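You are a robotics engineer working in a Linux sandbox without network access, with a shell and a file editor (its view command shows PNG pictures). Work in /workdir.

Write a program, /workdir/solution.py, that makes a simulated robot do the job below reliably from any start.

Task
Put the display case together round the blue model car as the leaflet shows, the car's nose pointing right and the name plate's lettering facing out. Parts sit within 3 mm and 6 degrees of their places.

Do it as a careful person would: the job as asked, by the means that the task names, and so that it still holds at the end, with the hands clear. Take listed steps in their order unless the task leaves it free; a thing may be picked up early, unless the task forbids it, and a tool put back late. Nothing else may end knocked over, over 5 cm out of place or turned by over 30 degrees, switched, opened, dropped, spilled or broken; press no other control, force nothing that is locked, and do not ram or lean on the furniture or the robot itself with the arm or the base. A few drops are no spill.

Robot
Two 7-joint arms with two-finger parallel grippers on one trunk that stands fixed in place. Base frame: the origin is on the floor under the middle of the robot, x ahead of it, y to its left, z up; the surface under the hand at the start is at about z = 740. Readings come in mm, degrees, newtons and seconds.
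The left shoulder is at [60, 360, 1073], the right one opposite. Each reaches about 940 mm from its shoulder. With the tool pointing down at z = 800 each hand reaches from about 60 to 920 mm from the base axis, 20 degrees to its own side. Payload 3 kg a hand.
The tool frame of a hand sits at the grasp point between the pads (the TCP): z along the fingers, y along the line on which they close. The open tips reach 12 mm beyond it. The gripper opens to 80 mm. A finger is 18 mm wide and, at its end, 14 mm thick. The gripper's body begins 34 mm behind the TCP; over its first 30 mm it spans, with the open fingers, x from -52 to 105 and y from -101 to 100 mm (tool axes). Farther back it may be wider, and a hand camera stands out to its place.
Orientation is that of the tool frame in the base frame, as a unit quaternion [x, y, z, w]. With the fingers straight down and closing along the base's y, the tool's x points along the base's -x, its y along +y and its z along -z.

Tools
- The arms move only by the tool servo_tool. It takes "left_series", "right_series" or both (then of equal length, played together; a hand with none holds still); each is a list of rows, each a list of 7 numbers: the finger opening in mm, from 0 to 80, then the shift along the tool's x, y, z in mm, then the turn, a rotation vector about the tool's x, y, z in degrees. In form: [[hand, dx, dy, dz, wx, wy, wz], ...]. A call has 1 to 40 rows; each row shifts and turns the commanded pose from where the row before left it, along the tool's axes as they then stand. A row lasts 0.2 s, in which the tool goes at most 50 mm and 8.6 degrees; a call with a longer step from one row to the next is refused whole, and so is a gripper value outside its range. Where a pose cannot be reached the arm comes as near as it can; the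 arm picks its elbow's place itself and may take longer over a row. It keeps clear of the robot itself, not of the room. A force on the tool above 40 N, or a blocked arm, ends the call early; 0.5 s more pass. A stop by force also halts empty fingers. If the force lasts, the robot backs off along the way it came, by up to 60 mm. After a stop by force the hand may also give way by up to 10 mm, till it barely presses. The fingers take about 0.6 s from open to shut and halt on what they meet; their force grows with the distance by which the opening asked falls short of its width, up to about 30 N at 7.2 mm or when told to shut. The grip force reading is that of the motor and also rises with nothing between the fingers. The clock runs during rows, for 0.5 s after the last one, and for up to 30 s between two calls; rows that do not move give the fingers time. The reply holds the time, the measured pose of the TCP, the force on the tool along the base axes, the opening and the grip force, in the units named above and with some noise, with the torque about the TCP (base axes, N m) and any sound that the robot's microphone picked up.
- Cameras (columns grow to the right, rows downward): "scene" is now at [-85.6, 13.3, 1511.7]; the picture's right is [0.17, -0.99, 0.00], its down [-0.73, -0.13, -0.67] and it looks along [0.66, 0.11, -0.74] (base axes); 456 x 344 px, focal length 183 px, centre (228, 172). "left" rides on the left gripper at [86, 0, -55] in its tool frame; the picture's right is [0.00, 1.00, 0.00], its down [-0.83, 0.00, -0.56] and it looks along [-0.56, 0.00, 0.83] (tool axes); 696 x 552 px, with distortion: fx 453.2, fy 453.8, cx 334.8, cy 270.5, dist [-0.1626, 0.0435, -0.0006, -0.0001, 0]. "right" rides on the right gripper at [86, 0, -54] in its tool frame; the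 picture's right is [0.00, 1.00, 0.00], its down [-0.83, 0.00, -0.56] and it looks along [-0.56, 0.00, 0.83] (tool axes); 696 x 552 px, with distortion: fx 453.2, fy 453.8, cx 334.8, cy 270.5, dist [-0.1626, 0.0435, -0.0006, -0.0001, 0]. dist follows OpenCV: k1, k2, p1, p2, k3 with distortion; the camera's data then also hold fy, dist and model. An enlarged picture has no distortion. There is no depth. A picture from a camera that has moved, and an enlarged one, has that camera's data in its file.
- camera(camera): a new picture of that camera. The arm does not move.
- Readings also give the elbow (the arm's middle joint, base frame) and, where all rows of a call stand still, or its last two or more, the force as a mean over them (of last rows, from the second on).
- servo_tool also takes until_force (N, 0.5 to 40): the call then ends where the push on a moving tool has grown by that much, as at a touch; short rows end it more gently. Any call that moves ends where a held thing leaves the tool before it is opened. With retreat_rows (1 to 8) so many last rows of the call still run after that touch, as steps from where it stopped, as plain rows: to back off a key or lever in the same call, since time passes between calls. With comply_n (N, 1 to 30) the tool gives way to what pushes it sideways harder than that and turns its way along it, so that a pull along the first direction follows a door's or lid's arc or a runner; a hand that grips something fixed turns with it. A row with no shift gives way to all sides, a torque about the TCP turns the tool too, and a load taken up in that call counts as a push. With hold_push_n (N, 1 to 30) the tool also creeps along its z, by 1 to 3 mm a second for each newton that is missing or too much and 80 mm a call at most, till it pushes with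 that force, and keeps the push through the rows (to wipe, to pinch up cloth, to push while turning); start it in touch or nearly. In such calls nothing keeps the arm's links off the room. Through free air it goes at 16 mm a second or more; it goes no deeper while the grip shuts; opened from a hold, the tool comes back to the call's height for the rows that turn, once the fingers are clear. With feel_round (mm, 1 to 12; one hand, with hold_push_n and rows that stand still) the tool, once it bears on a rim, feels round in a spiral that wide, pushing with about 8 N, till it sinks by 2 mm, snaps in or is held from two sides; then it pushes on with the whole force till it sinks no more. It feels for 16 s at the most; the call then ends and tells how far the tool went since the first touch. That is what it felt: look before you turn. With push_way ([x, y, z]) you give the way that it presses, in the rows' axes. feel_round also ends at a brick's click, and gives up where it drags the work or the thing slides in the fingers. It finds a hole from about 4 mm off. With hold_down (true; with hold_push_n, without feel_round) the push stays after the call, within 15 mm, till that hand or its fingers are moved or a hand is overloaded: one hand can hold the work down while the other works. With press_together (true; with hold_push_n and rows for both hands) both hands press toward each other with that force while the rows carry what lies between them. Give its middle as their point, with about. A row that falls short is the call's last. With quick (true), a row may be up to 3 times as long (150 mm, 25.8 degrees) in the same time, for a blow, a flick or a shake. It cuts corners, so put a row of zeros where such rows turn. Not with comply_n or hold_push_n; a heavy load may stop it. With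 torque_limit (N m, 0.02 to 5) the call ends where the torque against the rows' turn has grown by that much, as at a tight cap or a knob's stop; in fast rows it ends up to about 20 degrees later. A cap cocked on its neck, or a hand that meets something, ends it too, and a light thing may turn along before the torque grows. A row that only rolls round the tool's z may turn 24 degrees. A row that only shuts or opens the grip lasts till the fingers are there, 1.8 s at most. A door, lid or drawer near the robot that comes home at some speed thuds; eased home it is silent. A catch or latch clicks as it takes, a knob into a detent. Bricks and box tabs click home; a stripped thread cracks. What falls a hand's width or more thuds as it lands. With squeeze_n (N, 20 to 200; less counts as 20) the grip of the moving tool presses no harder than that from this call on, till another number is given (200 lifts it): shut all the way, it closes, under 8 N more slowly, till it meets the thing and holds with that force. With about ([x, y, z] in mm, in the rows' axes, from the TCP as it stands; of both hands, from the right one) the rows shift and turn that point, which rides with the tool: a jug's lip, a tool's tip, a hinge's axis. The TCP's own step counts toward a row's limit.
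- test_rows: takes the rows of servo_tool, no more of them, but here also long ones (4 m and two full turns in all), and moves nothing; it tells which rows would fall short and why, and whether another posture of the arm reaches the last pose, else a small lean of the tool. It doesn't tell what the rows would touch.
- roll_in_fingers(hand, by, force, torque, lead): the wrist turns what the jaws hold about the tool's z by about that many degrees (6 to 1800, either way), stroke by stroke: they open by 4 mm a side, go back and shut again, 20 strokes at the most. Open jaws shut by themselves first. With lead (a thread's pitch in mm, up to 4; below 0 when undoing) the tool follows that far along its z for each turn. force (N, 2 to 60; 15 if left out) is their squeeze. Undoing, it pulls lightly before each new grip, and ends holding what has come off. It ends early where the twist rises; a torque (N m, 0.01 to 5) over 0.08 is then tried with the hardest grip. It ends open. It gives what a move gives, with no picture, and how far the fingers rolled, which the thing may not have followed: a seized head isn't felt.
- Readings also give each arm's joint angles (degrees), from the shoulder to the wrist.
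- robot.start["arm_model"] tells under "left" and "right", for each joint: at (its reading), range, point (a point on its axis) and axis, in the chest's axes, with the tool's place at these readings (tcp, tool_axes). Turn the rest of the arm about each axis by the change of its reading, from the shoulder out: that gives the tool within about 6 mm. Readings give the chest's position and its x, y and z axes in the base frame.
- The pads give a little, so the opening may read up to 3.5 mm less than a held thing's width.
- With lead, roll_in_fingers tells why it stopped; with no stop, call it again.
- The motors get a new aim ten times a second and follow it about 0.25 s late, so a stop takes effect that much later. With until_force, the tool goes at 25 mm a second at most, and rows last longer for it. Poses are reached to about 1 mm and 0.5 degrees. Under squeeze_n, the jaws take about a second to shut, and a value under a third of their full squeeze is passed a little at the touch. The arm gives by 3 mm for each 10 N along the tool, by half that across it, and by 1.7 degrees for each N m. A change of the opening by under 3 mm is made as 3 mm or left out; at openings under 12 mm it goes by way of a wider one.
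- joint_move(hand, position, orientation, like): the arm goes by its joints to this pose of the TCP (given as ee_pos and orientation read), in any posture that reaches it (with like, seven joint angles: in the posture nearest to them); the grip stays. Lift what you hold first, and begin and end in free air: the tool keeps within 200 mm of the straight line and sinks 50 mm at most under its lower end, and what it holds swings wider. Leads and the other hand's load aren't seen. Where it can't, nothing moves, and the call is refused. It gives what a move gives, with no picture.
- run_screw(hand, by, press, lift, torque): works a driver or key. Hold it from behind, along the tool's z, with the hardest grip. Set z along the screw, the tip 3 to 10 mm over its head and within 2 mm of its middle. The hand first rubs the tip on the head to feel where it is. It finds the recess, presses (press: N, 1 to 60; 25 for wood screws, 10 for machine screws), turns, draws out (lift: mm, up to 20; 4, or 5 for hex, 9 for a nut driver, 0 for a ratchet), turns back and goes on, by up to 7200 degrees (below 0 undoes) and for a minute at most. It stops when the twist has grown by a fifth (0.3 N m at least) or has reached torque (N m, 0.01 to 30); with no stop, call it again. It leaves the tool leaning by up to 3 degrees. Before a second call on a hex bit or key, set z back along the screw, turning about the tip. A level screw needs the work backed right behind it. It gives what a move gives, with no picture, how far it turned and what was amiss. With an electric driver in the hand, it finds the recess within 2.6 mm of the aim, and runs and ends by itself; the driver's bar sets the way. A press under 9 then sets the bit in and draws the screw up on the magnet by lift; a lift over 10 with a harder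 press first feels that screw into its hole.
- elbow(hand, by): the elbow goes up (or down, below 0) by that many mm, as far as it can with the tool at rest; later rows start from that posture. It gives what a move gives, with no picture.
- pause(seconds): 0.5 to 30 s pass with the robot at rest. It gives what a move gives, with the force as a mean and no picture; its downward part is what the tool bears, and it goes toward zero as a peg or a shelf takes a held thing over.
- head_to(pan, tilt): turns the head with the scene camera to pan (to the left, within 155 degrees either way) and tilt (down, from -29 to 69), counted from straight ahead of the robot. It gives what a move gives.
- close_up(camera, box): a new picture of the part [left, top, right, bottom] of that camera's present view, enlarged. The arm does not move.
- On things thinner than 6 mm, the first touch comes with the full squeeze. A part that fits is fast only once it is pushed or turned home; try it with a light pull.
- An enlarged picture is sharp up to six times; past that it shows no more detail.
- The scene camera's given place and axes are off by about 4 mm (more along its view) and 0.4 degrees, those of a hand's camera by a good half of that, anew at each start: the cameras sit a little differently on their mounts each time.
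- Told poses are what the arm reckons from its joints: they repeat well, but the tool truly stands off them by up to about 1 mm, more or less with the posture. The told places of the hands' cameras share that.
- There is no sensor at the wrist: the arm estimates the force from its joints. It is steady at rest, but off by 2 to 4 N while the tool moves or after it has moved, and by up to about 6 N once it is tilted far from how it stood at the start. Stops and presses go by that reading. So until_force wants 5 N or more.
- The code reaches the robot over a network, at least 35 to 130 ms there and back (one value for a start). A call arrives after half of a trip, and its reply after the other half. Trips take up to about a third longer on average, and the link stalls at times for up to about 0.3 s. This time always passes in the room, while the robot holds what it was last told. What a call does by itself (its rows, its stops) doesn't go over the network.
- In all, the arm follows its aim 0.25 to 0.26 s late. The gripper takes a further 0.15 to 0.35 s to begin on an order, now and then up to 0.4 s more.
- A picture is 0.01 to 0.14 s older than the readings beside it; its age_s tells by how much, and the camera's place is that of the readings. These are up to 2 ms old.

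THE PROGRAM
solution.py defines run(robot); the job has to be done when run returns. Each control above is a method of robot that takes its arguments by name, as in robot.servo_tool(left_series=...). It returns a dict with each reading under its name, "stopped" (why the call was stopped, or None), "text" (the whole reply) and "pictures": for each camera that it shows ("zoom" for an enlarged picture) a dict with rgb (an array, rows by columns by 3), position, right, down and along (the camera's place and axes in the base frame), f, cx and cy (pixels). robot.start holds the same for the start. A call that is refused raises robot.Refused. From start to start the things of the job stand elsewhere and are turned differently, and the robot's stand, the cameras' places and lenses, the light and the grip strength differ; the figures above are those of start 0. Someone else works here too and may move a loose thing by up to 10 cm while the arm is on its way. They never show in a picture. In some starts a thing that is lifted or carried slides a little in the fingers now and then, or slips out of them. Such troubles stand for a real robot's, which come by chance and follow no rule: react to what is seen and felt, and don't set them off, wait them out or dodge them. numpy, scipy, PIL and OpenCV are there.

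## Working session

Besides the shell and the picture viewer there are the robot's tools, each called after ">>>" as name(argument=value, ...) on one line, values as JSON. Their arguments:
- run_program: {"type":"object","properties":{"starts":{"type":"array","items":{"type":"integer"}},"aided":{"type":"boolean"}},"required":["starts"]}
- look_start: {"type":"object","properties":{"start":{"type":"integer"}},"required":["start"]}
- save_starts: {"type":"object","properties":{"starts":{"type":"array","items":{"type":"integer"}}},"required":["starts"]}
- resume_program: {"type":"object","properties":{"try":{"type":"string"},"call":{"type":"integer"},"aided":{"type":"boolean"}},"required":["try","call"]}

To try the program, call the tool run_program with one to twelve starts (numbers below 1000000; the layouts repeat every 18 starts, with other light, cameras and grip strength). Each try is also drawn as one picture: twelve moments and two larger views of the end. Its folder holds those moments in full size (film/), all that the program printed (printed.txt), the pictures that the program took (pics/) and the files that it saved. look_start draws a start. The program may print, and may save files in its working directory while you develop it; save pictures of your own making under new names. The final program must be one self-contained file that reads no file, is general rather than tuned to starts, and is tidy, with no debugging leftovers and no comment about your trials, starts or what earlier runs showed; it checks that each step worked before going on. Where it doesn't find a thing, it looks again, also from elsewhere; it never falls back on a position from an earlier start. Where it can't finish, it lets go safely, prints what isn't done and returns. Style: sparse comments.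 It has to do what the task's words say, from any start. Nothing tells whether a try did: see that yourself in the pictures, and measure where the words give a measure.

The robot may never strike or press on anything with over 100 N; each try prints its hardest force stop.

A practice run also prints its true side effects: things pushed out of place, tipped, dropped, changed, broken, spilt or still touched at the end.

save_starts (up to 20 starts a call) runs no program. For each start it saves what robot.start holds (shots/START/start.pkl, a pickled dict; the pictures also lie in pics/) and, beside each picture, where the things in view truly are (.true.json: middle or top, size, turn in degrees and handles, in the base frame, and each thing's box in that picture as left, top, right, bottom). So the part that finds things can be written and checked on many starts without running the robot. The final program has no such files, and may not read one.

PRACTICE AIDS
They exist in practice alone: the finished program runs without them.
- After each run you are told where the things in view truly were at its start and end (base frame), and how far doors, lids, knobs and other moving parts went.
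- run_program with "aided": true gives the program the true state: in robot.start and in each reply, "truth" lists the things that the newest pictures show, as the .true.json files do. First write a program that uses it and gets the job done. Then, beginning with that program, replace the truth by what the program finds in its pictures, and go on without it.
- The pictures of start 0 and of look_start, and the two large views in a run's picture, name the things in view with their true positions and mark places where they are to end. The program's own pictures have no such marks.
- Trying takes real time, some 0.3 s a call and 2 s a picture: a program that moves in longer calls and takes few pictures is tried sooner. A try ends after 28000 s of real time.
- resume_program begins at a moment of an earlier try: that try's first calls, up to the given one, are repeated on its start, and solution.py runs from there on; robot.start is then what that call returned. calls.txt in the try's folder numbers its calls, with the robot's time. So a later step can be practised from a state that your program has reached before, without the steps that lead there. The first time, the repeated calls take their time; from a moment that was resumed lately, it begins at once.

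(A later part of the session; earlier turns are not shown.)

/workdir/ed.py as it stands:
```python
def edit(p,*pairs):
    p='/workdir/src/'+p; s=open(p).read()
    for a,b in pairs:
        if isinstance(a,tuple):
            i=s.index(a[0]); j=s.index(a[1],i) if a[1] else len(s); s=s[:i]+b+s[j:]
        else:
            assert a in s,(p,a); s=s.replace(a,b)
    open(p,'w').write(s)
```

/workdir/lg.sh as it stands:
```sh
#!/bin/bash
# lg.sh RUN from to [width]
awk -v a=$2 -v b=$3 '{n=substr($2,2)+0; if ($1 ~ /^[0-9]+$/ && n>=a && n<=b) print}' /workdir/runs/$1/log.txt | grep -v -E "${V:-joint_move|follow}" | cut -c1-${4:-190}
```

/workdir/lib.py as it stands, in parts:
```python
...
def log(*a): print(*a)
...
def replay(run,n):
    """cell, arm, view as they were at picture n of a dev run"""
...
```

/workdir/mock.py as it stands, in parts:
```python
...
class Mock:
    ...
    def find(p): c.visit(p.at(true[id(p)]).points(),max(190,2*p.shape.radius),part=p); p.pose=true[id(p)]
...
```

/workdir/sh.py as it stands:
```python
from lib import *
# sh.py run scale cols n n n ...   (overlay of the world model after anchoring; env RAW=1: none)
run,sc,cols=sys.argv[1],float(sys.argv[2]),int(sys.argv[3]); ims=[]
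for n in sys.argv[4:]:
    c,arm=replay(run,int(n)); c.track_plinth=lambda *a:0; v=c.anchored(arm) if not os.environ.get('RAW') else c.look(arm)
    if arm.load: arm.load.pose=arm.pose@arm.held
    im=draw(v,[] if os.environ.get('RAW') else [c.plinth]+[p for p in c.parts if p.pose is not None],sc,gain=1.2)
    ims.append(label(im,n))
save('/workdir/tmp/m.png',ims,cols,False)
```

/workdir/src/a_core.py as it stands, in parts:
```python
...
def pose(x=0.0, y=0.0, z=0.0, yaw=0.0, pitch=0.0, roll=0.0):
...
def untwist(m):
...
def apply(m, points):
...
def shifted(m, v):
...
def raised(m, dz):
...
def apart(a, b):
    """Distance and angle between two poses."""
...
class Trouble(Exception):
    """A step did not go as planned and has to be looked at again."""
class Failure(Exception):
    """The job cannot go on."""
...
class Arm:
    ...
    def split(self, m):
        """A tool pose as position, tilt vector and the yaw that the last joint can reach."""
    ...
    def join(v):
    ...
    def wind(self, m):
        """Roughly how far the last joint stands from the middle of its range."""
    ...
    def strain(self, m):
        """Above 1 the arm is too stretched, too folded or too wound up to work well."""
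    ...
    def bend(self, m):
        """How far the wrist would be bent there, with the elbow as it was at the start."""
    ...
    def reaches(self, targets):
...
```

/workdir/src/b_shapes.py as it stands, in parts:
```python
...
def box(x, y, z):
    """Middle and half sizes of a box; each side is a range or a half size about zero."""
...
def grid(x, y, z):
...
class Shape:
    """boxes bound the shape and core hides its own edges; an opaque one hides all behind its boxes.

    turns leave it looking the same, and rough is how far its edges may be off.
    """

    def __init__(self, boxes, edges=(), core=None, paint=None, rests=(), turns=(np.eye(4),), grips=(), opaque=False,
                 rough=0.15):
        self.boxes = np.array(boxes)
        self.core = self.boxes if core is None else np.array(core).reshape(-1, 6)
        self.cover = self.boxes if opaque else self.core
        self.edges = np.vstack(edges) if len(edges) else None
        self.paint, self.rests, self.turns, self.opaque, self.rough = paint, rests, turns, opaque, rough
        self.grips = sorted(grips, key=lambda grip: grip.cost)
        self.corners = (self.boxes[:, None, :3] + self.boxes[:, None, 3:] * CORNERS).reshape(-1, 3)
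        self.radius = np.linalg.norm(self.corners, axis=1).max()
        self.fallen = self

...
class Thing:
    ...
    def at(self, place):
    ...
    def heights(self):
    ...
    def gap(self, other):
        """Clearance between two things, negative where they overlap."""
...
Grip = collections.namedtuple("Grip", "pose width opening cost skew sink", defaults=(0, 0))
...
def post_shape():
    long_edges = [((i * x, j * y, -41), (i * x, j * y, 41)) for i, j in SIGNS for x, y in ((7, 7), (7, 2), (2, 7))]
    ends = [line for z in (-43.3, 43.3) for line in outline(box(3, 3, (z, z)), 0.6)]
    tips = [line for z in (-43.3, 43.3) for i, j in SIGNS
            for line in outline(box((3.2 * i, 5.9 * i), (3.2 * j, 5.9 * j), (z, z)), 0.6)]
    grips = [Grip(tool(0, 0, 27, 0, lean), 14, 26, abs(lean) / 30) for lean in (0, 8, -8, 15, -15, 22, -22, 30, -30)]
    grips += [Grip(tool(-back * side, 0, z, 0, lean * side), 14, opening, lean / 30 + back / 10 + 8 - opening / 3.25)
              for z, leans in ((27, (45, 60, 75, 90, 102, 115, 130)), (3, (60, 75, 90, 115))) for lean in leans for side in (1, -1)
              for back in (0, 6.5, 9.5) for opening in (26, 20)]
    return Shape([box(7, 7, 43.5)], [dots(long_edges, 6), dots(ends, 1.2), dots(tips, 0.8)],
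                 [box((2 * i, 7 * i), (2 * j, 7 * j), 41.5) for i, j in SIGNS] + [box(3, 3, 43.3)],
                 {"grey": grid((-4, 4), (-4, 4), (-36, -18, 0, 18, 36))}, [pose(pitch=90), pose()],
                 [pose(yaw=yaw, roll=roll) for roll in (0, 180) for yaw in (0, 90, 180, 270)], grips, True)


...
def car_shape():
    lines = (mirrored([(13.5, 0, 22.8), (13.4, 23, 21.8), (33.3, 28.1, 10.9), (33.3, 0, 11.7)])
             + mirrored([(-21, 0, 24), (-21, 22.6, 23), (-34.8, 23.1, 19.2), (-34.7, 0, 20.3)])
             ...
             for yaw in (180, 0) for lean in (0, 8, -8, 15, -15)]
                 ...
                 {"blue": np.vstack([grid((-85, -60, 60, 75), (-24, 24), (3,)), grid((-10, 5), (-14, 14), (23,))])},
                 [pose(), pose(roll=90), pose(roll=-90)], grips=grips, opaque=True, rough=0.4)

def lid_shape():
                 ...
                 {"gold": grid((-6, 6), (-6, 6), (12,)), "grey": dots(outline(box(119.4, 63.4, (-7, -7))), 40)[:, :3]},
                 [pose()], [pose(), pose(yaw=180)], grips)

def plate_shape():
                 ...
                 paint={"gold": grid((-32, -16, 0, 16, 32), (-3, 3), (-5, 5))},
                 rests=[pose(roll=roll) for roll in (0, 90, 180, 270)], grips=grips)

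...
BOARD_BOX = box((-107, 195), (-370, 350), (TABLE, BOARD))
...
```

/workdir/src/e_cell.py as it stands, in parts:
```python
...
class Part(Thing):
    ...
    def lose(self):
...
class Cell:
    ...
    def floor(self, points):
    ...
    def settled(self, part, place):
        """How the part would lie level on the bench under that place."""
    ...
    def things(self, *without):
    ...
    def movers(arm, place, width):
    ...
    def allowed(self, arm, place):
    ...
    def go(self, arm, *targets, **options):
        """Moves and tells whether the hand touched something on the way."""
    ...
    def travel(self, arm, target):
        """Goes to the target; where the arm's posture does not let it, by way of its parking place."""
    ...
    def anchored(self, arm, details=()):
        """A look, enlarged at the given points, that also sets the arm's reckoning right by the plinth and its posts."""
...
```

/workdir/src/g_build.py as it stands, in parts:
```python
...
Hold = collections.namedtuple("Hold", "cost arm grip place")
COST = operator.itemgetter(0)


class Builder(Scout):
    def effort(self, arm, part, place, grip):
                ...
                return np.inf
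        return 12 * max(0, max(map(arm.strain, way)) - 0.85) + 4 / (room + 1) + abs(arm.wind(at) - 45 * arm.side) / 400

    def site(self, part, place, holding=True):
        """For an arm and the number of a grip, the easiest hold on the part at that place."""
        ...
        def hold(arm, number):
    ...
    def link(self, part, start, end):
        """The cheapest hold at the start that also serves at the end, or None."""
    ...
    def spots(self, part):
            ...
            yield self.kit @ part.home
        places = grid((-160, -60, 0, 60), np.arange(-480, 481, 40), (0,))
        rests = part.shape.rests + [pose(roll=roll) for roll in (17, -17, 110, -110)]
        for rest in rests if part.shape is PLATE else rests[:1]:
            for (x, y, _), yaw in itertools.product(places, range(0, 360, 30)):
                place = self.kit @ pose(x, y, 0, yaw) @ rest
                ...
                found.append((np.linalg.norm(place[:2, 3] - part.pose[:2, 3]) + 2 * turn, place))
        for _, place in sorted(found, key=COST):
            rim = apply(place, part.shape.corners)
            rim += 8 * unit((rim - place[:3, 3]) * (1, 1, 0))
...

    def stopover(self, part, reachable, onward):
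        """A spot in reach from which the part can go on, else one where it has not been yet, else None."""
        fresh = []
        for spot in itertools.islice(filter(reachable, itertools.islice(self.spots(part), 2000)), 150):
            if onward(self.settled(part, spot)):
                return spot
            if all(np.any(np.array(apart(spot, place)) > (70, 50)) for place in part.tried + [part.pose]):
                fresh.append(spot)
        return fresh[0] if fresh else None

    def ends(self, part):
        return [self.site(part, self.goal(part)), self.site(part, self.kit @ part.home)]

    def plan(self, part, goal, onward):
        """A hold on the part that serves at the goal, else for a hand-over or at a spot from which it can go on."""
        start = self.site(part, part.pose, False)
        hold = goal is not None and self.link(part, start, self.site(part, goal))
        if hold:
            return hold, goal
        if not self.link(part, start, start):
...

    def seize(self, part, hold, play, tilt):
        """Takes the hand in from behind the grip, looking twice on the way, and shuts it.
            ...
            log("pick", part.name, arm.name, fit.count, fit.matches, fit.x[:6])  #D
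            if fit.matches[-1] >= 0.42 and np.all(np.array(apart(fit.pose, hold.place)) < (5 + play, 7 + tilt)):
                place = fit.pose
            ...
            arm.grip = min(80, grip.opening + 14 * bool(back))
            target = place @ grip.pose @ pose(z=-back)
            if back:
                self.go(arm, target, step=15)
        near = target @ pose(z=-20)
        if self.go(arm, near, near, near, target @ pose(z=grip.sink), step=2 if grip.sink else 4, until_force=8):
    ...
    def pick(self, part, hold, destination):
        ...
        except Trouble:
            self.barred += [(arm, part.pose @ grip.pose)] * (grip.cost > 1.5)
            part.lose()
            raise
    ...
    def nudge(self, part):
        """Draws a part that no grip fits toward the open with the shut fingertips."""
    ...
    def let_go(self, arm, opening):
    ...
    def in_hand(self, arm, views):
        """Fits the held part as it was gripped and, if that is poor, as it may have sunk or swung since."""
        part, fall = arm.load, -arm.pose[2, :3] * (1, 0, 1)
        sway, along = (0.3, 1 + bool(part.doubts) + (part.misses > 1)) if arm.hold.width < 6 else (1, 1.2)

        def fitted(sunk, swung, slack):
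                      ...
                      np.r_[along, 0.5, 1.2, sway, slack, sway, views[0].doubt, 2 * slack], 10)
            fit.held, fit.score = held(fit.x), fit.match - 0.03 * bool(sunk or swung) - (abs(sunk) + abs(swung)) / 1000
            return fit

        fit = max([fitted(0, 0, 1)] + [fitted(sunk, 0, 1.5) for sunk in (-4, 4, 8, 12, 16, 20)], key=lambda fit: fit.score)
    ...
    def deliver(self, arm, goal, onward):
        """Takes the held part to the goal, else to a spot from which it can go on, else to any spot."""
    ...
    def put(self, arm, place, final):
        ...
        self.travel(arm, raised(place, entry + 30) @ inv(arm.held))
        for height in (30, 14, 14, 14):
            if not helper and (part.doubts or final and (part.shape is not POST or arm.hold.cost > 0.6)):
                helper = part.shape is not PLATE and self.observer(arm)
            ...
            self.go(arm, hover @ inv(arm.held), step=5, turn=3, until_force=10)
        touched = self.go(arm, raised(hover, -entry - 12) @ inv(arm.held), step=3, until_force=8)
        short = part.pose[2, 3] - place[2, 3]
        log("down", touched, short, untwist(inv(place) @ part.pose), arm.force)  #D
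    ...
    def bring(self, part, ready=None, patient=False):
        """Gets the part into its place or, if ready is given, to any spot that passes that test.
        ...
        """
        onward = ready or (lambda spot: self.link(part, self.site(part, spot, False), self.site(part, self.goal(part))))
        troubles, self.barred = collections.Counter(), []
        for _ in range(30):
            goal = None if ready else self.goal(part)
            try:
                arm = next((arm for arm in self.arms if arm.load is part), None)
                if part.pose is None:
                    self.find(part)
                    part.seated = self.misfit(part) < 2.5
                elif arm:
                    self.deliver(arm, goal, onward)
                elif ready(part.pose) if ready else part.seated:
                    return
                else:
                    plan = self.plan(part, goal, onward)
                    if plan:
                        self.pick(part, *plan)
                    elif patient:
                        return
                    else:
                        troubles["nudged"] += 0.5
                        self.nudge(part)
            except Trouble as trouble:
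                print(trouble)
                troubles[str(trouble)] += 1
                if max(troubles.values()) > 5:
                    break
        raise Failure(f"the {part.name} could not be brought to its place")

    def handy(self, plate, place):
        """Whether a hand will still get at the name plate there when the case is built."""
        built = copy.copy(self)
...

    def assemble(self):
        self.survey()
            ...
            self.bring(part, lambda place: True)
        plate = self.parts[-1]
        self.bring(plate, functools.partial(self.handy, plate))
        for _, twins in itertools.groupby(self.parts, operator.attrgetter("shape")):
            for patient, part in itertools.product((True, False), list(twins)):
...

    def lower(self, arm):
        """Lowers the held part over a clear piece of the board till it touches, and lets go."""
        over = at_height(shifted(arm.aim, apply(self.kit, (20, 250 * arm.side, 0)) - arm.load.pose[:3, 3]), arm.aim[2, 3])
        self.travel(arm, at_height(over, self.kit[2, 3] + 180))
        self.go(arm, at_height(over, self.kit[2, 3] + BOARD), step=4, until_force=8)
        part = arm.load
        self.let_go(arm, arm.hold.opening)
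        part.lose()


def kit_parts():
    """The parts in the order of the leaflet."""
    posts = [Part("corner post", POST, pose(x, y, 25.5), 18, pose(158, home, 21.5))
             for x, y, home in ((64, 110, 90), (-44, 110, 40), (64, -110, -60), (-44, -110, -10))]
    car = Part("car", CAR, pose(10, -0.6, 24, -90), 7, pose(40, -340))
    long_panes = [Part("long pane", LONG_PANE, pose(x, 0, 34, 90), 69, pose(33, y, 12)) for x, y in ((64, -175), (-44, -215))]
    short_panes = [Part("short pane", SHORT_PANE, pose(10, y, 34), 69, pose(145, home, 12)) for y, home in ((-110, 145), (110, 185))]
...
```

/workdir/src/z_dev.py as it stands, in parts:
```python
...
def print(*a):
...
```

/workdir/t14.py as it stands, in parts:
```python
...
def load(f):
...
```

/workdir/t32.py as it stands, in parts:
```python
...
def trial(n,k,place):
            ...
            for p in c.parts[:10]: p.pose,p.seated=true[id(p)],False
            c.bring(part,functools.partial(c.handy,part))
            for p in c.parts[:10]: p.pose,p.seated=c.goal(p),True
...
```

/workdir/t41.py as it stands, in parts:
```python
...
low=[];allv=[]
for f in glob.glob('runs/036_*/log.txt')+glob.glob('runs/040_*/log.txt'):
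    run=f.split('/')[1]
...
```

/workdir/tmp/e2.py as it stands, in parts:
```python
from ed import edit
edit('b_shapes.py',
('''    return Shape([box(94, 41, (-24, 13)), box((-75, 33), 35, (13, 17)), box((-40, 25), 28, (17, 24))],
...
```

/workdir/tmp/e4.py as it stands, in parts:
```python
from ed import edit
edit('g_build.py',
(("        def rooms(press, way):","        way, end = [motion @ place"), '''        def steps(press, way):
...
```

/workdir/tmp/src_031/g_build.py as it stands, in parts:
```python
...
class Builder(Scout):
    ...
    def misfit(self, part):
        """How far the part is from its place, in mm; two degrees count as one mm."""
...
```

```bash
cd /workdir; V="xxx" ./lg.sh 044_start30 127 131 260; echo; V="xxx" ./lg.sh 044_start32 125 129 260; echo; V="joint_move|follow|anchor" ./lg.sh 044_start32 60 69 200;  V="joint_move|follow|anchor" ./lg.sh 044_start28 0 200 200 | grep -B6 -A8 "not where"
```

```text
 686 #127 anchor left 334 0.63 [ 1.19 -0.5 -0.37 -0.12 0.05 -0.16] [0.21 0.19 0.38]
 693 #128 anchor left 78 0.82 [ 0. 0.39 -0.26 -0.01 -0.05 -0.08] [1.09 1.08 0.69]
 693 #128 pick name plate left 107 [0.48] [-2.01 -2.5 -1.43 0.02 0.01 -0.3 ]
 695 #128 !! servo_tool left None ['left hand out of reach, approached as far as the arm can: row 4 (row 4: joint 6 at its end (1 is at the shoulder); short by 4.0 mm and 0.0 degrees)'] [481.23 251.61 797.25] [ 45.5 27.6 -25.5 159.8 1.7 -32.4 23.7]
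 695 #129 pick name plate left 214 [0.48 0.52] [-0.04 -0.11 -0.06 0.06 -0.11 -0.06]
 696 #129 !! servo_tool left None ['left hand out of reach, approached as far as the arm can: row 2 (row 2: joint 6 at its end (1 is at the shoulder); short by 4.0 mm and 0.0 degrees)'] [482.82 251.91 794.75] [ 45.1 28.2 -25.2 159.4 1.5 -32.5 23.9]
 698 #129 grip 0.00 [ -1.83 -0.1 -28.07 -0.3 0.36 -0.21]
 701 #129 PRINT the grip on the name plate failed
 701 #129 follow left 6 -655.34 122.27 3 [ 53.5 16.6 -30.6 166.3 9.4 -28. 16.7]
 702 #129 !! joint_move left None [] [458.3 252.6 838. ] [ 57.6 17. -35.4 166.4 6.3 -27.7 19.5]
 704 #129 !! joint_move left None [] [458.2 252.2 837.3] [ 74.9 23.9 -57.6 165.9 -16.8 -28.4 41.4]
 704 #129 follow left 3 -700.78 86.57 6 [ 74.9 23.9 -57.6 165.9 -16.8 -28.4 41.4]
 705 #129 !! joint_move left None [] [458.2 252.5 837.4] [ 63.1 18.4 -42. 166.5 0.6 -27.6 24.9]
 706 #129 !! joint_move left None [] [458.3 252.5 837.4] [ 47.2 15.6 -23.2 166. 14.4 -28.2 11.9]
 708 #129 !! joint_move left None [] [458. 252.5 837.3] [ 28.5 14.9 -2.3 165.1 25.7 -29.5 0.7]
 710 #129 follow left 2 -753.02 14.70 4 [ 36.7 7.4 -6. 164. 42.1 -17.4 -7.3]
 711 #129 !! joint_move left None [] [450.4 245.2 856.5] [ 17.6 8.3 14.8 162.2 52.2 -18.9 -17. ]
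 712 #129 !! joint_move left None [] [450.4 245.3 856.5] [ 0.1 10.2 33.3 160.4 60.6 -21.2 -25.7]
 717 #129 follow left 3 -782.75 15.34 2 [ -9. 11.3 39.5 136.1 145.3 -26.3 -105.5]
 718 #129 !! joint_move left None [] [434.3 231.3 894.9] [ 6.9 9.9 21.4 134.8 154.1 -25. -114.8]
 720 #129 PRINT short left [426.5 224.33 914.54 0.19 -10.02 0. 20.07] [410.88 210.49 952.97 0.05 -0.03 0. 30.04] [ 2.5 10. 24.3 131. 163.3 -31.9 -120.2]
 722 #129 !! servo_tool left None ['left hand out of reach, approached as far as the arm can: row 4 (row 4: joint 5, 6 at its end (1 is at the shoulder); short by 6.0 mm and 0.0 degrees)'] [426.2 224.2 922.2] [ 1.8 9.1 24.7 130.8 164.4 -32.8 -121.5]
 726 #129 !! joint_move left None [] [ 430. 445. 1022.7] [-11. -26.2 -2. 152.9 -1. 53.3 -12.2]
 729 #130 anchor left 275 0.70 [ 0.57 -0.58 -0.53 0.02 -0.05 -0.12] [0.52 0.17 0.52]
 733 #131 anchor left 439 0.62 [ 0.35 -0.25 0.3 -0.08 -0.05 -0.02] [0.42 0.45 0.55]

 595 #125 anchor left 218 0.66 [-1.39 1.57 -0.79 0.05 0.28 -0.19] [0.19 0.54 0.53]
 595 #125 follow left 20 -647.60 23.50 3 [ -4.6 0.6 7.5 137.8 0.2 41.8 -117. ]
 596 #125 !! joint_move left None [] [549.7 335. 949.1] [ -4.6 0.6 7.5 137.7 0.1 41.9 -116.9]
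 598 #125 !! joint_move left None [] [549.7 334.9 949.2] [ -4.6 0.6 7.5 137.7 0.1 41.9 -116.9]
 605 #126 anchor left 260 0.70 [ 0.02 -0.21 0.78 -0.07 -0.02 -0.15] [0.94 0.33 0.52]
 605 #126 pick name plate left 107 [0.9] [ 0.98 0.17 -0.66 -0. -0.05 -0.05]
 606 #126 !! servo_tool left None ['left hand out of reach, approached as far as the arm can: row 1 (row 1: joint 3, 6 at its end (1 is at the shoulder); short by 5.0 mm and 1.0 degrees)'] [464.3 275.29 812.11] [-145.4 -21.1 163.4 164.5 7.4 -32.6 13.1]
 606 #127 pick name plate left 214 [0.9 0.85] [-0.15 -0.15 0.01 0.01 -0.1 -0.03]
 608 #127 !! servo_tool left None ['left hand out of reach, approached as far as the arm can: row 4 (row 4: joint 3, 6 at its end (1 is at the shoulder); short by 5.0 mm and 1.0 degrees)'] [470.7 274.42 803.71] [-146.2 -23.5 163.8 162.8 6.4 -33.1 14.1]
 609 #127 grip 0.00 [ -2.39 -0.95 -50.72 -0.29 1.04 0.03]
 613 #127 PRINT the grip on the name plate failed
 613 #127 follow left 9 -598.91 61.65 4 [-127.2 -11.8 146.5 169.8 8.5 -27.3 12.9]
 614 #127 !! joint_move left None [] [446.3 274.2 848.1] [-111.9 -15. 128.4 169.9 -4.1 -27. 24.4]
 615 #127 !! joint_move left None [] [446.5 274.1 848.3] [-100.7 -21.8 112.6 168.7 -23.7 -28.4 42.5]
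 617 #127 follow left 1 -623.57 23.60 1 [-94.7 -14.3 107.2 167.7 -21. -18.8 44.1]
 618 #127 !! joint_move left None [] [451.6 266.1 859.4] [-93.6 -16.4 104. 167. -29.6 -19.5 51.6]
 622 #127 follow left 4 -694.05 6.30 2 [-26.5 -6.9 45.8 158.2 3.3 14.4 49.6]
 624 #127 !! joint_move left None [] [473.7 234.9 906.1] [ -7.5 -5.4 24.9 158. -5.8 14.5 56. ]
 626 #128 anchor left 329 0.67 [ 1.49 0.24 0.33 0.13 -0.06 0.02] [0.5 0.4 0.58]
 630 #129 anchor left 452 0.67 [-0.37 -0.81 -0.13 -0.18 0.13 -0.13] [0.37 0.24 0.43]

 270 #60 pick car right 442 [0.85 0.82] [-0.09 -0.01 -0.04 0.04 0.08 0.02]
 274 #60 grip 77.00 [ 0.42 0.37 -0.14 -0.29 0.17 0.3 ]
 283 #61 inspect car 166 [0.68] [ 1.81 0.18 0.08 0.2 -0.08 -0.38] [0. 0. 0.] 
 285 #61 hover [0.95 0.43 0.44]
 286 #61 hover [0.2 0.53 0.18]
 288 #61 down True -0.57 [-0.19 0.53 -0.57 0.2 0. 0.01] [ 1.7 -1. 1.2]
 292 #62 check 220 0.86 [ 0.67 0.53 -0.35 0.05 -0.09 -0.01] 482.63
 292 #62 plan car right 0.41 0.53 [ 718.06 -365.88 776. 8.05 -0.09 0. 90.03] [ -0.31 0. 12.16 12.56 0. 179.56]
 314 #66 pick car right 224 [0.83] [ 0.94 -0.99 -0.23 -0.08 0. 0.06]
 316 #67 pick car right 450 [0.84 0.81] [ 0.13 -0.19 0.28 -0.01 -0.01 -0.01]
 320 #67 grip 76.20 [ 0.2 0.03 -0.48 -0.02 0.09 -0.16]
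 331 #69 inspect car 318 [0.82 0.75] [ 0.02 -1.04 0.32 0.25 -0.03 0.22] [-0.86 -0.21 0.34] 
 333 #69 hover [0.41 0.35 0.79]
 335 #69 down True 0.13 [-0.73 0.97 0.13 0.31 0.06 -0.05] [ 0.9 -0.2 0.2]
 149 #30 hover [0.42 0.64 0.23]
 151 #30 down True 0.21 [-0.26 0.07 0.21 -0.01 0.08 0. ] [-0.5 1.7 -2.9]
 156 #31 check 100 0.76 [-0.11 -0.12 0.66 0.16 -0.11 -0.08] 0.68
 156 #31 plan corner post left 1.82 0.73 [765.07 5.77 820.51 -22. -0.04 -0. -89.89] [10.11 0. 25.03 0. 22. 0. ]
 166 #35 pick corner post left 70 [0.49] [-0.15 0.89 -0.15 -0.05 -0.06 0.07]
 168 #36 pick corner post left 126 [0.5 0.4] [-0.13 0.27 0.11 -0.05 -0.04 0.07]
 169 #36 PRINT the corner post is not where it was
 172 #37 recognise corner post ([0.71] 0.42 0 0.06) [157.68 -59.68 21.43 0.02 0. -90.46]
 181 #38 recognise corner post ([0.7 0.83] 0.43 0 0.06) [157.92 -59.91 21.17 0.02 -0.01 -90.49]
 181 #38 FOUND corner post [158. -60. 21.] tilt 0
 181 #38 plan corner post left 1.84 0.73 [764.99 5.85 820.18 -21.99 0.13 0. -90.39] [10.11 0. 25.03 0. 22. 0. ]
 204 #42 pick corner post left 70 [0.49] [-0.05 0.24 0.37 -0.04 -0.06 -0. ]
 205 #43 pick corner post left 129 [0.51 0.49] [ 0. -0.1 -0.27 -0.07 -0.08 0.01]
 209 #43 grip 14.00 [ 0.27 -0.32 -0.11 0.05 0.13 -0.25]
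 220 #45 inspect corner post 194 [0.56 0.58] [-0.62 -0.61 0.35 -0.15 0.17 -0.04] [-0.26 -0.07 -0.35] 
```

```bash
cd /workdir; python sh.py 044_start30 1 2 127 128 >/dev/null; grep -h " pick " runs/036_*/log.txt runs/04[04]_*/log.txt | python -c "
import sys,re,collections,numpy as np
D=collections.defaultdict(list)
for l in sys.stdin:
    m=re.search(r'pick (.*) (left|right) (\d+) \[([^\]]*)\]',l); v=list(map(float,m[4].split())); D[m[1],len(v)].append(v[-1])
for k in sorted(D): print(k,len(D[k]),np.sort(D[k])[:8],np.median(D[k]))
"; cat > tmp/t.py <<'EOF'
from lib import *
import re
c,arm=replay('044_start30',128); L,R=c.arms
t0=time.time()
for a,v in ((L,[481,251,797,0,-30,0,0]),(L,[464,275,812,0,-30,0,0]),(L,[497,254,771,0,-30,0,0]),(L,[493,275,759,0,-30,0,0]),(L,[490,275,759,0,-45,0,0]),(L,[562,316,771,0,-30,0,0]),(R,[338,114,790,0,-72,0,180])): print(v,round(a.bend(a.join(np.array(v,float)))),round(a.strain(a.join(np.array(v,float))),2))
print(time.time()-t0, L.links.middle-L.links.span, L.links.middle+L.links.span)
for f in sorted(glob.glob('runs/036_*/log.txt')+glob.glob('runs/044_*/log.txt')):
    for l in open(f):
        m=re.search(r'plan (name plate) (left|right) \S+ \S+ \[([^\]]*)\]',l)
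        if m:
            a=c.arms[m[2]=='right']; v=np.array(m[3].split(),float); b=a.bend(a.join(v))
            if b<0: print(f[5:16],m[2],v.round(),round(b))
EOF
python tmp/t.py
```

```text
('car', 1) 35 [0.05 0.77 0.77 0.78 0.81 0.81 0.81 0.81] 0.85
('car', 2) 34 [0.75 0.75 0.76 0.76 0.77 0.78 0.79 0.79] 0.82
('corner post', 1) 102 [0.49 0.49 0.55 0.56 0.56 0.57 0.6  0.62] 0.78
('corner post', 2) 102 [0.4  0.49 0.5  0.51 0.51 0.54 0.54 0.55] 0.66
('lid', 1) 29 [0.63 0.63 0.64 0.66 0.66 0.66 0.67 0.68] 0.7
('lid', 2) 29 [0.58 0.59 0.59 0.59 0.6  0.6  0.62 0.62] 0.65
('long pane', 1) 66 [0.27 0.43 0.44 0.58 0.6  0.63 0.65 0.65] 0.8
('long pane', 2) 66 [0.15 0.44 0.52 0.54 0.54 0.59 0.59 0.6 ] 0.65
('name plate', 1) 61 [0.4  0.48 0.85 0.85 0.85 0.86 0.86 0.86] 0.9
('name plate', 2) 60 [0.52 0.74 0.76 0.8  0.81 0.82 0.82 0.83] 0.88
('short pane', 1) 52 [0.61 0.65 0.68 0.68 0.7  0.7  0.71 0.71] 0.76
('short pane', 2) 52 [0.61 0.62 0.65 0.65 0.66 0.66 0.67 0.68] 0.73
[481, 251, 797, 0, -30, 0, 0] -37 0.79
[464, 275, 812, 0, -30, 0, 0] -36 0.87
[497, 254, 771, 0, -30, 0, 0] -40 0.72
[493, 275, 759, 0, -30, 0, 0] -42 0.73
[490, 275, 759, 0, -45, 0, 0] -55 0.9
[562, 316, 771, 0, -30, 0, 0] -34 0.63
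[338, 114, 790, 0, -72, 0, 180] 81 0.63
0.017917871475219727 [-164.  -99. -164.    6. -164.  -33. -209.] [164.  99. 164. 174. 164. 179. 119.]
036_start19 left [454. 352. 772.  11. -20.   0.  30.] -24
036_start20 left [494. 274. 759.  -0. -30.  -0.  -1.] -42
036_start21 left [542. 214. 770.   0. -30.   0.   0.] -35
036_start22 left [543. 165. 772.  -0. -30.  -0.  -0.] -33
036_start23 left [494. 275. 758.   0. -30.   0.   0.] -42
036_start25 left [453. 353. 772.  11. -19.   0.  30.] -24
044_start28 left [542. 265. 771.   0. -30.   0.   0.] -35
044_start30 left [497. 255. 771.   0. -30.   0.   0.] -40
044_start30 left [562. 316. 771.  -1. -30.  -0.  -2.] -35
044_start32 left [493. 275. 759.  -0. -30.  -0.   0.] -42
044_start32 left [491. 275. 759.   0. -45.   0.   0.] -55
044_start33 left [492. 186. 760.   0. -30.   0.   0.] -38
044_start35 left [493. 315. 771.   0. -23.   0.  -0.] -29
```

View /workdir/tmp/m.png

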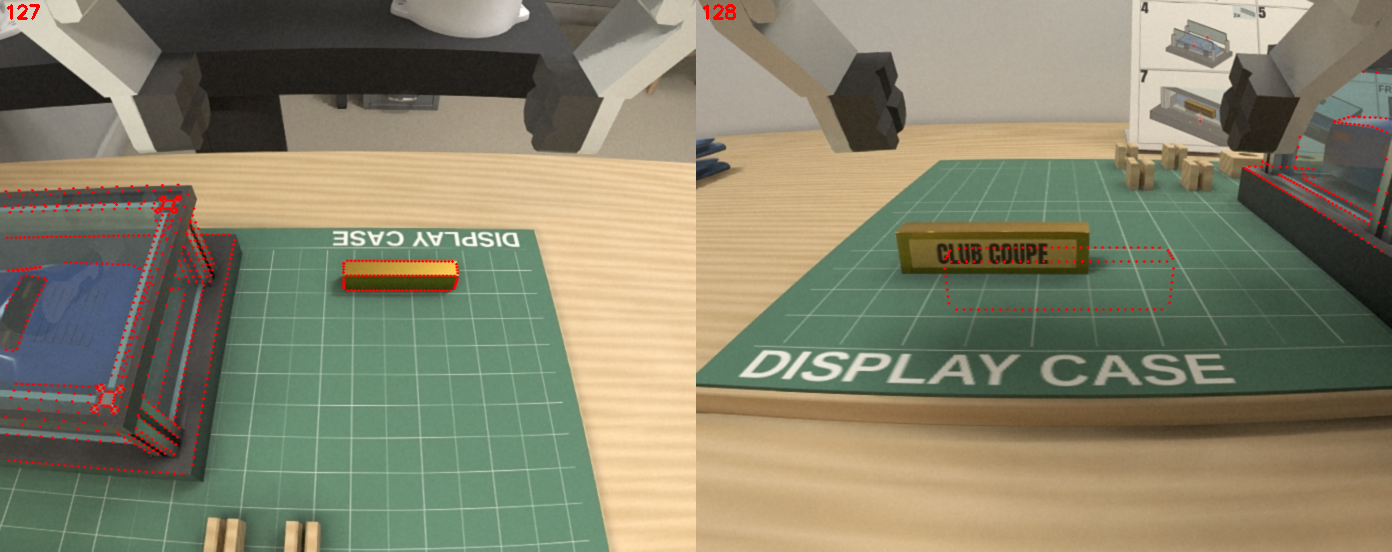

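```bash
cd /workdir
cat > tmp/e5.py <<'EOF'
from ed import edit
edit('b_shapes.py',
('''    turns leave it looking the same, and rough is how far its edges may be off.
''','''    turns leave it looking the same, rough is how far its edges may be off, and sure is the match that shows it is there.
'''),
('''                 rough=0.15):''','''                 rough=0.15, sure=0.42):'''),
('''        self.paint, self.rests, self.turns, self.opaque, self.rough = paint, rests, turns, opaque, rough
''','''        self.paint, self.rests, self.turns, self.opaque, self.rough, self.sure = paint, rests, turns, opaque, rough, sure
'''),
("for yaw in (0, 90, 180, 270)], grips, True)","for yaw in (0, 90, 180, 270)], grips, True, sure=0.38)"),
("grips=grips, opaque=True, rough=0.4)","grips=grips, opaque=True, rough=0.4, sure=0.55)"),
("[pose()], [pose(), pose(yaw=180)], grips)","[pose()], [pose(), pose(yaw=180)], grips, sure=0.47)"),
("for roll in (0, 90, 180, 270)], grips=grips)","for roll in (0, 90, 180, 270)], grips=grips, sure=0.64)"),
)
edit('g_build.py',
('''        return 12 * max(0, max(map(arm.strain, way)) - 0.85) + 4 / (room + 1) + abs(arm.wind(at) - 45 * arm.side) / 400
''','''        bend = arm.bend(at) if at[2, 2] > -0.99 else 0
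        return np.inf if bend < BEND_LIMIT else (12 * max(0, max(map(arm.strain, way)) - 0.85) + 4 / (room + 1)
                                                 + abs(arm.wind(at) - 45 * arm.side) / 400 + max(0, -10 - bend) / 10)
'''),
('''COST = operator.itemgetter(0)
''','''COST = operator.itemgetter(0)
BEND_LIMIT = -27.0
'''),
('''if fit.matches[-1] >= 0.42 and np.all(''','''if fit.matches[-1] >= part.shape.sure - 0.04 * min(part.doubts, 2) and np.all('''),
('''            self.barred += [(arm, part.pose @ grip.pose)] * (grip.cost > 1.5)
''','''            self.barred += [(arm, part.pose @ grip.pose)] * (grip.cost > 1.5 and part.doubts > 0)
            part.doubts += 1
'''),
('''            target = place @ grip.pose @ pose(z=-back)
            if back:
''','''            target = place @ grip.pose @ pose(z=-back)
            if back:
                self.make_sure(arm, place @ grip.pose)
'''),
('''    def seize(self, part, hold, play, tilt):''','''    def make_sure(self, arm, target):
        if not arm.reaches([target]):
            self.barred.append((arm, target))
            raise Trouble(f"the {arm.name} hand cannot reach far enough")

    def seize(self, part, hold, play, tilt):'''),
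('''        for height in (30, 14, 14, 14):
''','''        self.make_sure(arm, place @ inv(arm.held))
        for height in (30, 14, 14, 14):
'''),
('''fit.match - 0.03 * bool(sunk or swung) - (abs(sunk) + abs(swung)) / 1000
''','''fit.match - 0.03 * bool(sunk or swung) - (abs(sunk) + abs(swung)) / 1000
            fit.score -= max(0, part.at(fit.held).gap(pads) + 1) / 5
'''),
('''        sway, along = (0.3''','''        pads = Thing(Shape([box(8, 45, (-4, 11))]), np.eye(4))
        sway, along = (0.3'''),
(("    def handy(self, plate, place):","    def assemble"),'''    def handy(self, plate):
        """A test whether a hand will still get at the name plate in some place when the case is built."""
        built = copy.copy(self)
        built.parts = [part.at(self.goal(part)) for part in self.parts if part is not plate]
        goal = built.site(plate, self.goal(plate))
        return lambda place: built.link(plate, goal, built.site(plate, place))

'''),
("functools.partial(self.handy, plate)","self.handy(plate)"),
)
EOF
python tmp/e5.py; sed -i 's/functools.partial(c.handy,part)/c.handy(part)/' t32.py; cat mock.py | head -70
```

```text
"""whole program on an ideal robot with ideal vision: tests planner and routes"""
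import lib, t18
from lib import *
from types import SimpleNamespace as NS
L=[]
lib.log=lambda *a: L.append(a)
class Mock:
    class Refused(Exception): pass
    def __init__(s,c): s.c=c; s.q={a.name:a.joints.copy() for a in c.arms}; s.p={a.name:a.pose.copy() for a in c.arms}; s.w={'left':80.,'right':80.}; s.t=0; s.arms={a.name:a for a in c.arms}; s.notes=[]; s.low=1e9; s.hold=None; s.place=None
    def reply(s,stopped=None,text=''):
        r=dict(stopped=stopped,text=text)
        for n,a in s.arms.items():
            r.update({n+'_ee_pos':s.p[n][:3,3],n+'_orientation':Rotation.from_matrix(s.p[n][:3,:3]).as_quat(),n+'_width':s.w[n],n+'_elbow':a.links.state(s.q[n])[2],n+'_joint angles':s.q[n],n+'_ft_force':[0,0,0]})
        return r
    def step(s,a,q,p):
        k=a.links
        for _ in range(4):
            now,J,_e=k.state(q); miss=(untwist(inv(now)@p).reshape(2,3)@now[:3,:3].T).ravel()
            free=np.ones(7,bool)
            for _ in range(3):
                d=np.zeros(7); d[free]=np.linalg.lstsq(J[:,free],miss,rcond=None)[0]; d*=min(1,25/max(abs(d).max(),1e-9))
                over=abs(q+d-k.middle)>k.span
                if not (over&free).any(): break
                free&=~over
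            q=np.clip(q+d,k.middle-k.span,k.middle+k.span)
            if max(apart(k.state(q)[0],p))<.5: break
        return q,np.any(np.array(apart(k.state(q)[0],p))>(3,2))
    def test_rows(s,**kw):
        (key,rows),=kw.items(); n=key.split('_')[0]; a=s.arms[n]; q,p=s.q[n],s.p[n]
        for r in rows:
            m=int(max(np.linalg.norm(r[1:4])/40,np.linalg.norm(r[4:])/8))+1; p0=p
            for i in range(m):
                p=p0@twist(np.array(r[1:])*(i+1)/m)
                if a.strain(p)>1.05: s.notes.append(f'{n} test short {a.split(p).round()}'); return s.reply(text='short')
        return s.reply()
    def servo_tool(s,until_force=None,**kw):
        kw={k:v for k,v in kw.items() if k.endswith('series')}
        (key,rows),=kw.items(); n=key.split('_')[0]; a=s.arms[n]; s.t+=1+.2*len(rows)
        for r in rows:
            p=s.p[n]@twist(r[1:])
            if until_force==8 and a.load and s.place is not None and (p@a.held)[2,3]<s.place[2,3]:
                s.p[n]=raised(p,s.place[2,3]-(p@a.held)[2,3]); return s.reply('force')
            s.p[n]=p; s.q[n],bad=s.step(a,s.q[n],p)
            s.w[n]=s.w[n] if a.load else r[0] if r[0]>0 and not (s.hold and s.hold.grip.sink and abs(r[0]-s.hold.grip.width+9)<.01) else (s.hold.grip.width-.5 if s.hold else 0) if not a.load else s.w[n]
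            s.low=min(s.low,a.links.state(s.q[n])[2][1]-s.c.kit[1,3]-WALL)
            if s.c.spacing(a,p,a.other.pose)<170 : s.notes.append(f'{n} close {s.c.spacing(a,p,a.other.pose):.0f}')
        return s.reply()
    def joint_move(s,hand,like,position,orientation):
        p=pose(*position); p[:3,:3]=Rotation.from_quat(orientation).as_matrix(); q=np.array(like)
        for w in s.arms[hand].line(s.arms[hand].links.state(q)[0],p,30,8): q=s.step(s.arms[hand],q,w)[0]
        s.q[hand],s.p[hand]=q,p; s.t+=1.3; return s.reply()
def fake(thing,views,*a,**k): return NS(pose=thing.pose,match=.9,matches=[.9],count=99,x=np.zeros(9),least=.9)
lib.locate=fake
def build(n):
    c=t18.cell_of(n); m=Mock(c); c.robot=m; true={id(p):p.pose for p in c.parts}; out=[]
    for a in c.arms: a.robot=m; a.pose=a.aim=m.p[a.name]=a.links.state(a.joints)[0]
    def survey():
        for a in c.arms: c.travel(a,c.kit@tool(-45,60*a.side,175,-20*a.side))
        for p in c.parts:
            if p.shape in RACKED: p.pose=c.kit@p.home
        c.leaflet.pose=c.kit@pose({12:274,7:260}.get(n,254),0,TABLE,pitch=26.6)
    c.survey=survey
    def look(a,*k):
        v=copy.copy(a.eye); v.pose=a.pose@a.camera; v.doubt=np.ones(3); return v
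    c.look=c.anchored=look
    c.in_hand=lambda arm,views:NS(held=arm.held,match=.9,matches=[.9],count=99,x=np.zeros(10),least=.9)
    def find(p): c.visit(p.at(true[id(p)]).points(),max(190,2*p.shape.radius),part=p); p.pose=true[id(p)]
    c.find=find; pick,put=c.pick,c.put
    def pick2(p,h,d): m.hold=h; out.append(p.name.split()[-1]+':'+t18.show(c,p,h,None)+('(c%.1f w%d)'%(h.grip.cost,h.grip.width) if h.grip.cost>1.4 else '')); return pick(p,h,d)
    def put2(a,place,final):
```

```bash
cd /workdir; cat > tmp/e6.py <<'EOF'
from ed import edit
edit('g_build.py',
("(grip.cost > 1.5 and part.doubts > 0)","(grip.cost > 1.5)"),
(("    def stopover(self","    def ends("),'''    def stopover(self, part, reachable, onward):
        """A spot in reach from which the part can go on, at once or by way of a second one; else a new spot, or None."""
        def good(spot):
            return onward(self.settled(part, spot))

        fresh = []
        for spot in itertools.islice(filter(reachable, self.spots(part)), 200):
            if good(spot):
                return spot
            if all(np.any(np.array(apart(spot, place)) > (70, 50)) for place in part.tried + [part.pose] + fresh):
                fresh.append(spot)
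        seconds = [self.site(part, spot) for spot in itertools.islice(filter(good, self.spots(part)), 0, 150, 3) if fresh]
        for spot in fresh:
            start = self.site(part, self.settled(part, spot), False)
            if any(self.link(part, start, second) for second in seconds):
                return spot
        return fresh[0] if fresh else None

'''),
('''        places = grid((-160, -60, 0, 60), np.arange(-480, 481, 40), (0,))
''',''),
("itertools.product(places, range(0, 360, 30))","itertools.product(SPOTS, range(0, 360, 30))"),
("for _, place in sorted(found, key=COST):\n            rim","for _, place in sorted(found, key=COST)[:5000]:\n            rim"),
('''BEND_LIMIT = -27.0
''','''BEND_LIMIT = -27.0
SPOTS = grid((-160, -60, 0, 60), np.arange(-480, 481, 40), (0,))
'''),
('''        touched = self.go(arm, raised(hover, -entry - 12) @ inv(arm.held), step=3, until_force=8)
''','''        touched = self.go(arm, raised(hover, -entry - (12 if final else 25)) @ inv(arm.held), step=3, until_force=8)
'''),
(("        onward = ready or (lambda","    def handy"),'''        troubles, self.barred = collections.Counter(), []
        for _ in range(40):
            goal, onward = None if ready or part.misses > 4 else self.goal(part), ready or self.handy(part, self.parts)
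            try:
                arm = next((arm for arm in self.arms if arm.load is part), None)
                if part.pose is None:
                    self.find(part)
                    part.seated = self.misfit(part) < 2.5
                elif arm and part.misses > 6:
                    self.lower(arm)
                elif arm:
                    self.deliver(arm, goal, onward)
                elif ready(part.pose) if ready else part.seated:
                    return
                else:
                    plan = self.plan(part, goal, onward)
                    if plan:
                        self.pick(part, *plan)
                    elif patient:
                        return
                    else:
                        self.nudge(part)
            except Trouble as trouble:
                print(trouble)
                troubles[str(trouble)] += 1
                if max(troubles.values()) > 11:
                    break
        raise Failure(f"the {part.name} could not be brought to its place")

'''),
(("    def handy(self, plate):","    def assemble"),'''    def handy(self, part, others):
        """A test whether a hand can take the part from some place to its goal, with the other parts as given."""
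        cell = copy.copy(self)
        cell.parts = others
        goal = cell.site(part, self.goal(part))
        return lambda place: cell.link(part, goal, cell.site(part, place, False))

'''),
('''        plate = self.parts[-1]
        self.bring(plate, self.handy(plate))
''','''        *case, plate = self.parts
        self.bring(plate, self.handy(plate, [part.at(self.goal(part)) for part in case]))
'''),
(("    def lower(self, arm):","\n\ndef kit_parts"),'''    def lower(self, arm):
        """Lowers the held part, however it hangs, onto a clear piece of the bench and lets go."""
        def merit(place):
            room = min(mover.gap(thing) for mover in self.movers(arm, place, 80) for thing in others)
            return self.allowed(arm, place), min(room, 40) - apart(place, arm.aim)[0] / 100

        part, others = arm.load, [thing for thing in self.things(arm.load) if thing is not self.bench]
        spots = apply(self.kit, SPOTS[SPOTS[:, 0] > BOARD_BOX[0] - BOARD_BOX[3]])
        spots[:, 2] = self.floor(spots) + part.pose[2, 3] - part.heights()[0]
        place = max((shifted(arm.aim, spot - part.pose[:3, 3]) for spot in spots), key=merit)
        self.travel(arm, raised(place, 50))
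        self.go(arm, raised(place, -30), step=4, until_force=8)
        self.let_go(arm, arm.hold.opening)
        part.misses = 0
        part.lose()
'''),
)
EOF
python tmp/e6.py; sed -i 's/c.bring(part,c.handy(part))/c.bring(part,c.handy(part,[p.at(c.goal(p)) for p in c.parts[:10]]))/' t32.py; grep -n handy *.py | grep -v solution; cat > tmp/t.py <<'EOF'
from lib import *
for n in (24,25):
    c,arm=replay('044_start34',n); arm.hold=Grip(inv(arm.held),76,80,4); arm.load.doubts=1
    f=c.in_hand(arm,[c.anchored(arm)]); print(f.match,f.score,untwist(f.held),untwist(arm.held))
c,arm=replay('044_start27',29); print(untwist(inv(c.kit)@c.parts[10].pose).tolist())
EOF
python tmp/t.py; (timeout 550 python mock.py 0 1 2 3 4 5 6 7 8 > tmp/a.txt 2>&1 & timeout 550 python mock.py 9 10 11 12 13 14 15 16 17 > tmp/b.txt 2>&1; wait); cat tmp/a.txt tmp/b.txt | sed -E 's/(post|pane|car|lid):[^ ]* //g' | cut -c1-220
```

```text
t18.py:26:    onward=functools.partial(c.handy,plate)
t24.py:10:    if c.handy(part,s):
t32.py:15:            c.bring(part,c.handy(part,[p.at(c.goal(p)) for p in c.parts[:10]]))
anchor right 374 0.8267404273702795 [ 2.17  1.66  0.82 -0.08  0.09  0.03] [0.18 0.15 0.18]
0.8893406569899991 0.8523406569899991 [-1.73 -0.85 12.11 67.33 67.2  71.51] [-3.   -0.    9.89 69.28 69.28 69.28]
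anchor right 373 0.8677630310313654 [-0.28  0.2   0.21 -0.01  0.04 -0.03] [0.18 0.15 0.17]
0.7366458586255592 0.7366458586255592 [-0.19 -0.31 11.2  68.09 67.89 70.53] [-3.   -0.    9.89 69.28 69.28 69.28]
[-178.92470068665085, 131.9057321783968, -25.83233560112774, 66.02221666984596, -74.13159550170504, -74.14522258966262]
0 [507. 115.] cpu 15 sim 572 elbow 168 True plate:L-0 via(-160,80,-90) plate:R-0/23e(c4.1 w76)
1 [457. 115.] cpu 16 sim 616 elbow 167 True plate:L-182 via(0,200,-150) plate:L-60/30e(c3.6 w76) left test short [ 400.  202. 1008.  -10.  -25.   -0.  -23.]
2 [657. 115.] cpu 16 sim 590 elbow 162 True plate:L81e(c3.6 w76) via(-160,120,-90) plate:R-0/30e(c4.1 w76)
3 [607.  15.] cpu 15 sim 611 elbow 216 True plate:L-0 via(-60,200,-90) plate:L-0/23e(c4.1 w76)
4 [607. -35.] cpu 14 sim 585 elbow 213 True plate:L-19 via(-60,200,-90) plate:R0/30e(c4.1 w76)
5 [657. 115.] cpu 15 sim 578 elbow 162 True plate:L0 via(-160,160,-90) plate:R0/23e(c4.1 w76)
6 [507.  15.] cpu 12 sim 531 elbow 245 True plate:L-92/30e(c4.1 w76)
7 [457. 115.] cpu 19 sim 637 elbow 162 True plate:L0 via(0,240,-60) via(0,-480,-90) plate:L30/23e(c4.1 w76)
8 [557.  15.] cpu 14 sim 590 elbow 180 True plate:L0 via(-160,160,-90) plate:R-0/30e(c4.1 w76)
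9 [457.  15.] cpu 16 sim 579 elbow 173 True plate:R38 via(-160,120,-90) plate:R-0/23e(c4.1 w76)
10 [607.  65.] cpu 15 sim 597 elbow 197 True plate:L-25 via(-60,200,-90) plate:L0/23e(c4.1 w76)
11 [557. 115.] cpu 11 sim 526 elbow 167 True plate:L-103/23e(c4.1 w76)
12 [557.  15.] cpu 12 sim 543 elbow 221 True plate:L-86/30e(c4.1 w76)
13 [607.  65.] cpu 13 sim 537 elbow 176 True plate:L-99/30e(c4.1 w76)
14 [657. 115.] cpu 16 sim 635 elbow 162 True plate:L-0 via(-160,160,-90) via(60,-480,-90) plate:R0/23e(c3.6 w76)
15 [657.  65.] cpu 15 sim 585 elbow 165 True plate:L-6 via(-160,160,-90) plate:R-0/30e(c4.1 w76)
16 [507. 115.] cpu 15 sim 595 elbow 163 True plate:R-5/15e(c4.1 w76) via(-160,0,-90) plate:R-0/30e(c4.1 w76)
17 [557. 115.] cpu 14 sim 586 elbow 166 True plate:L0 via(-60,200,-90) plate:L-0/23e(c4.1 w76)
```

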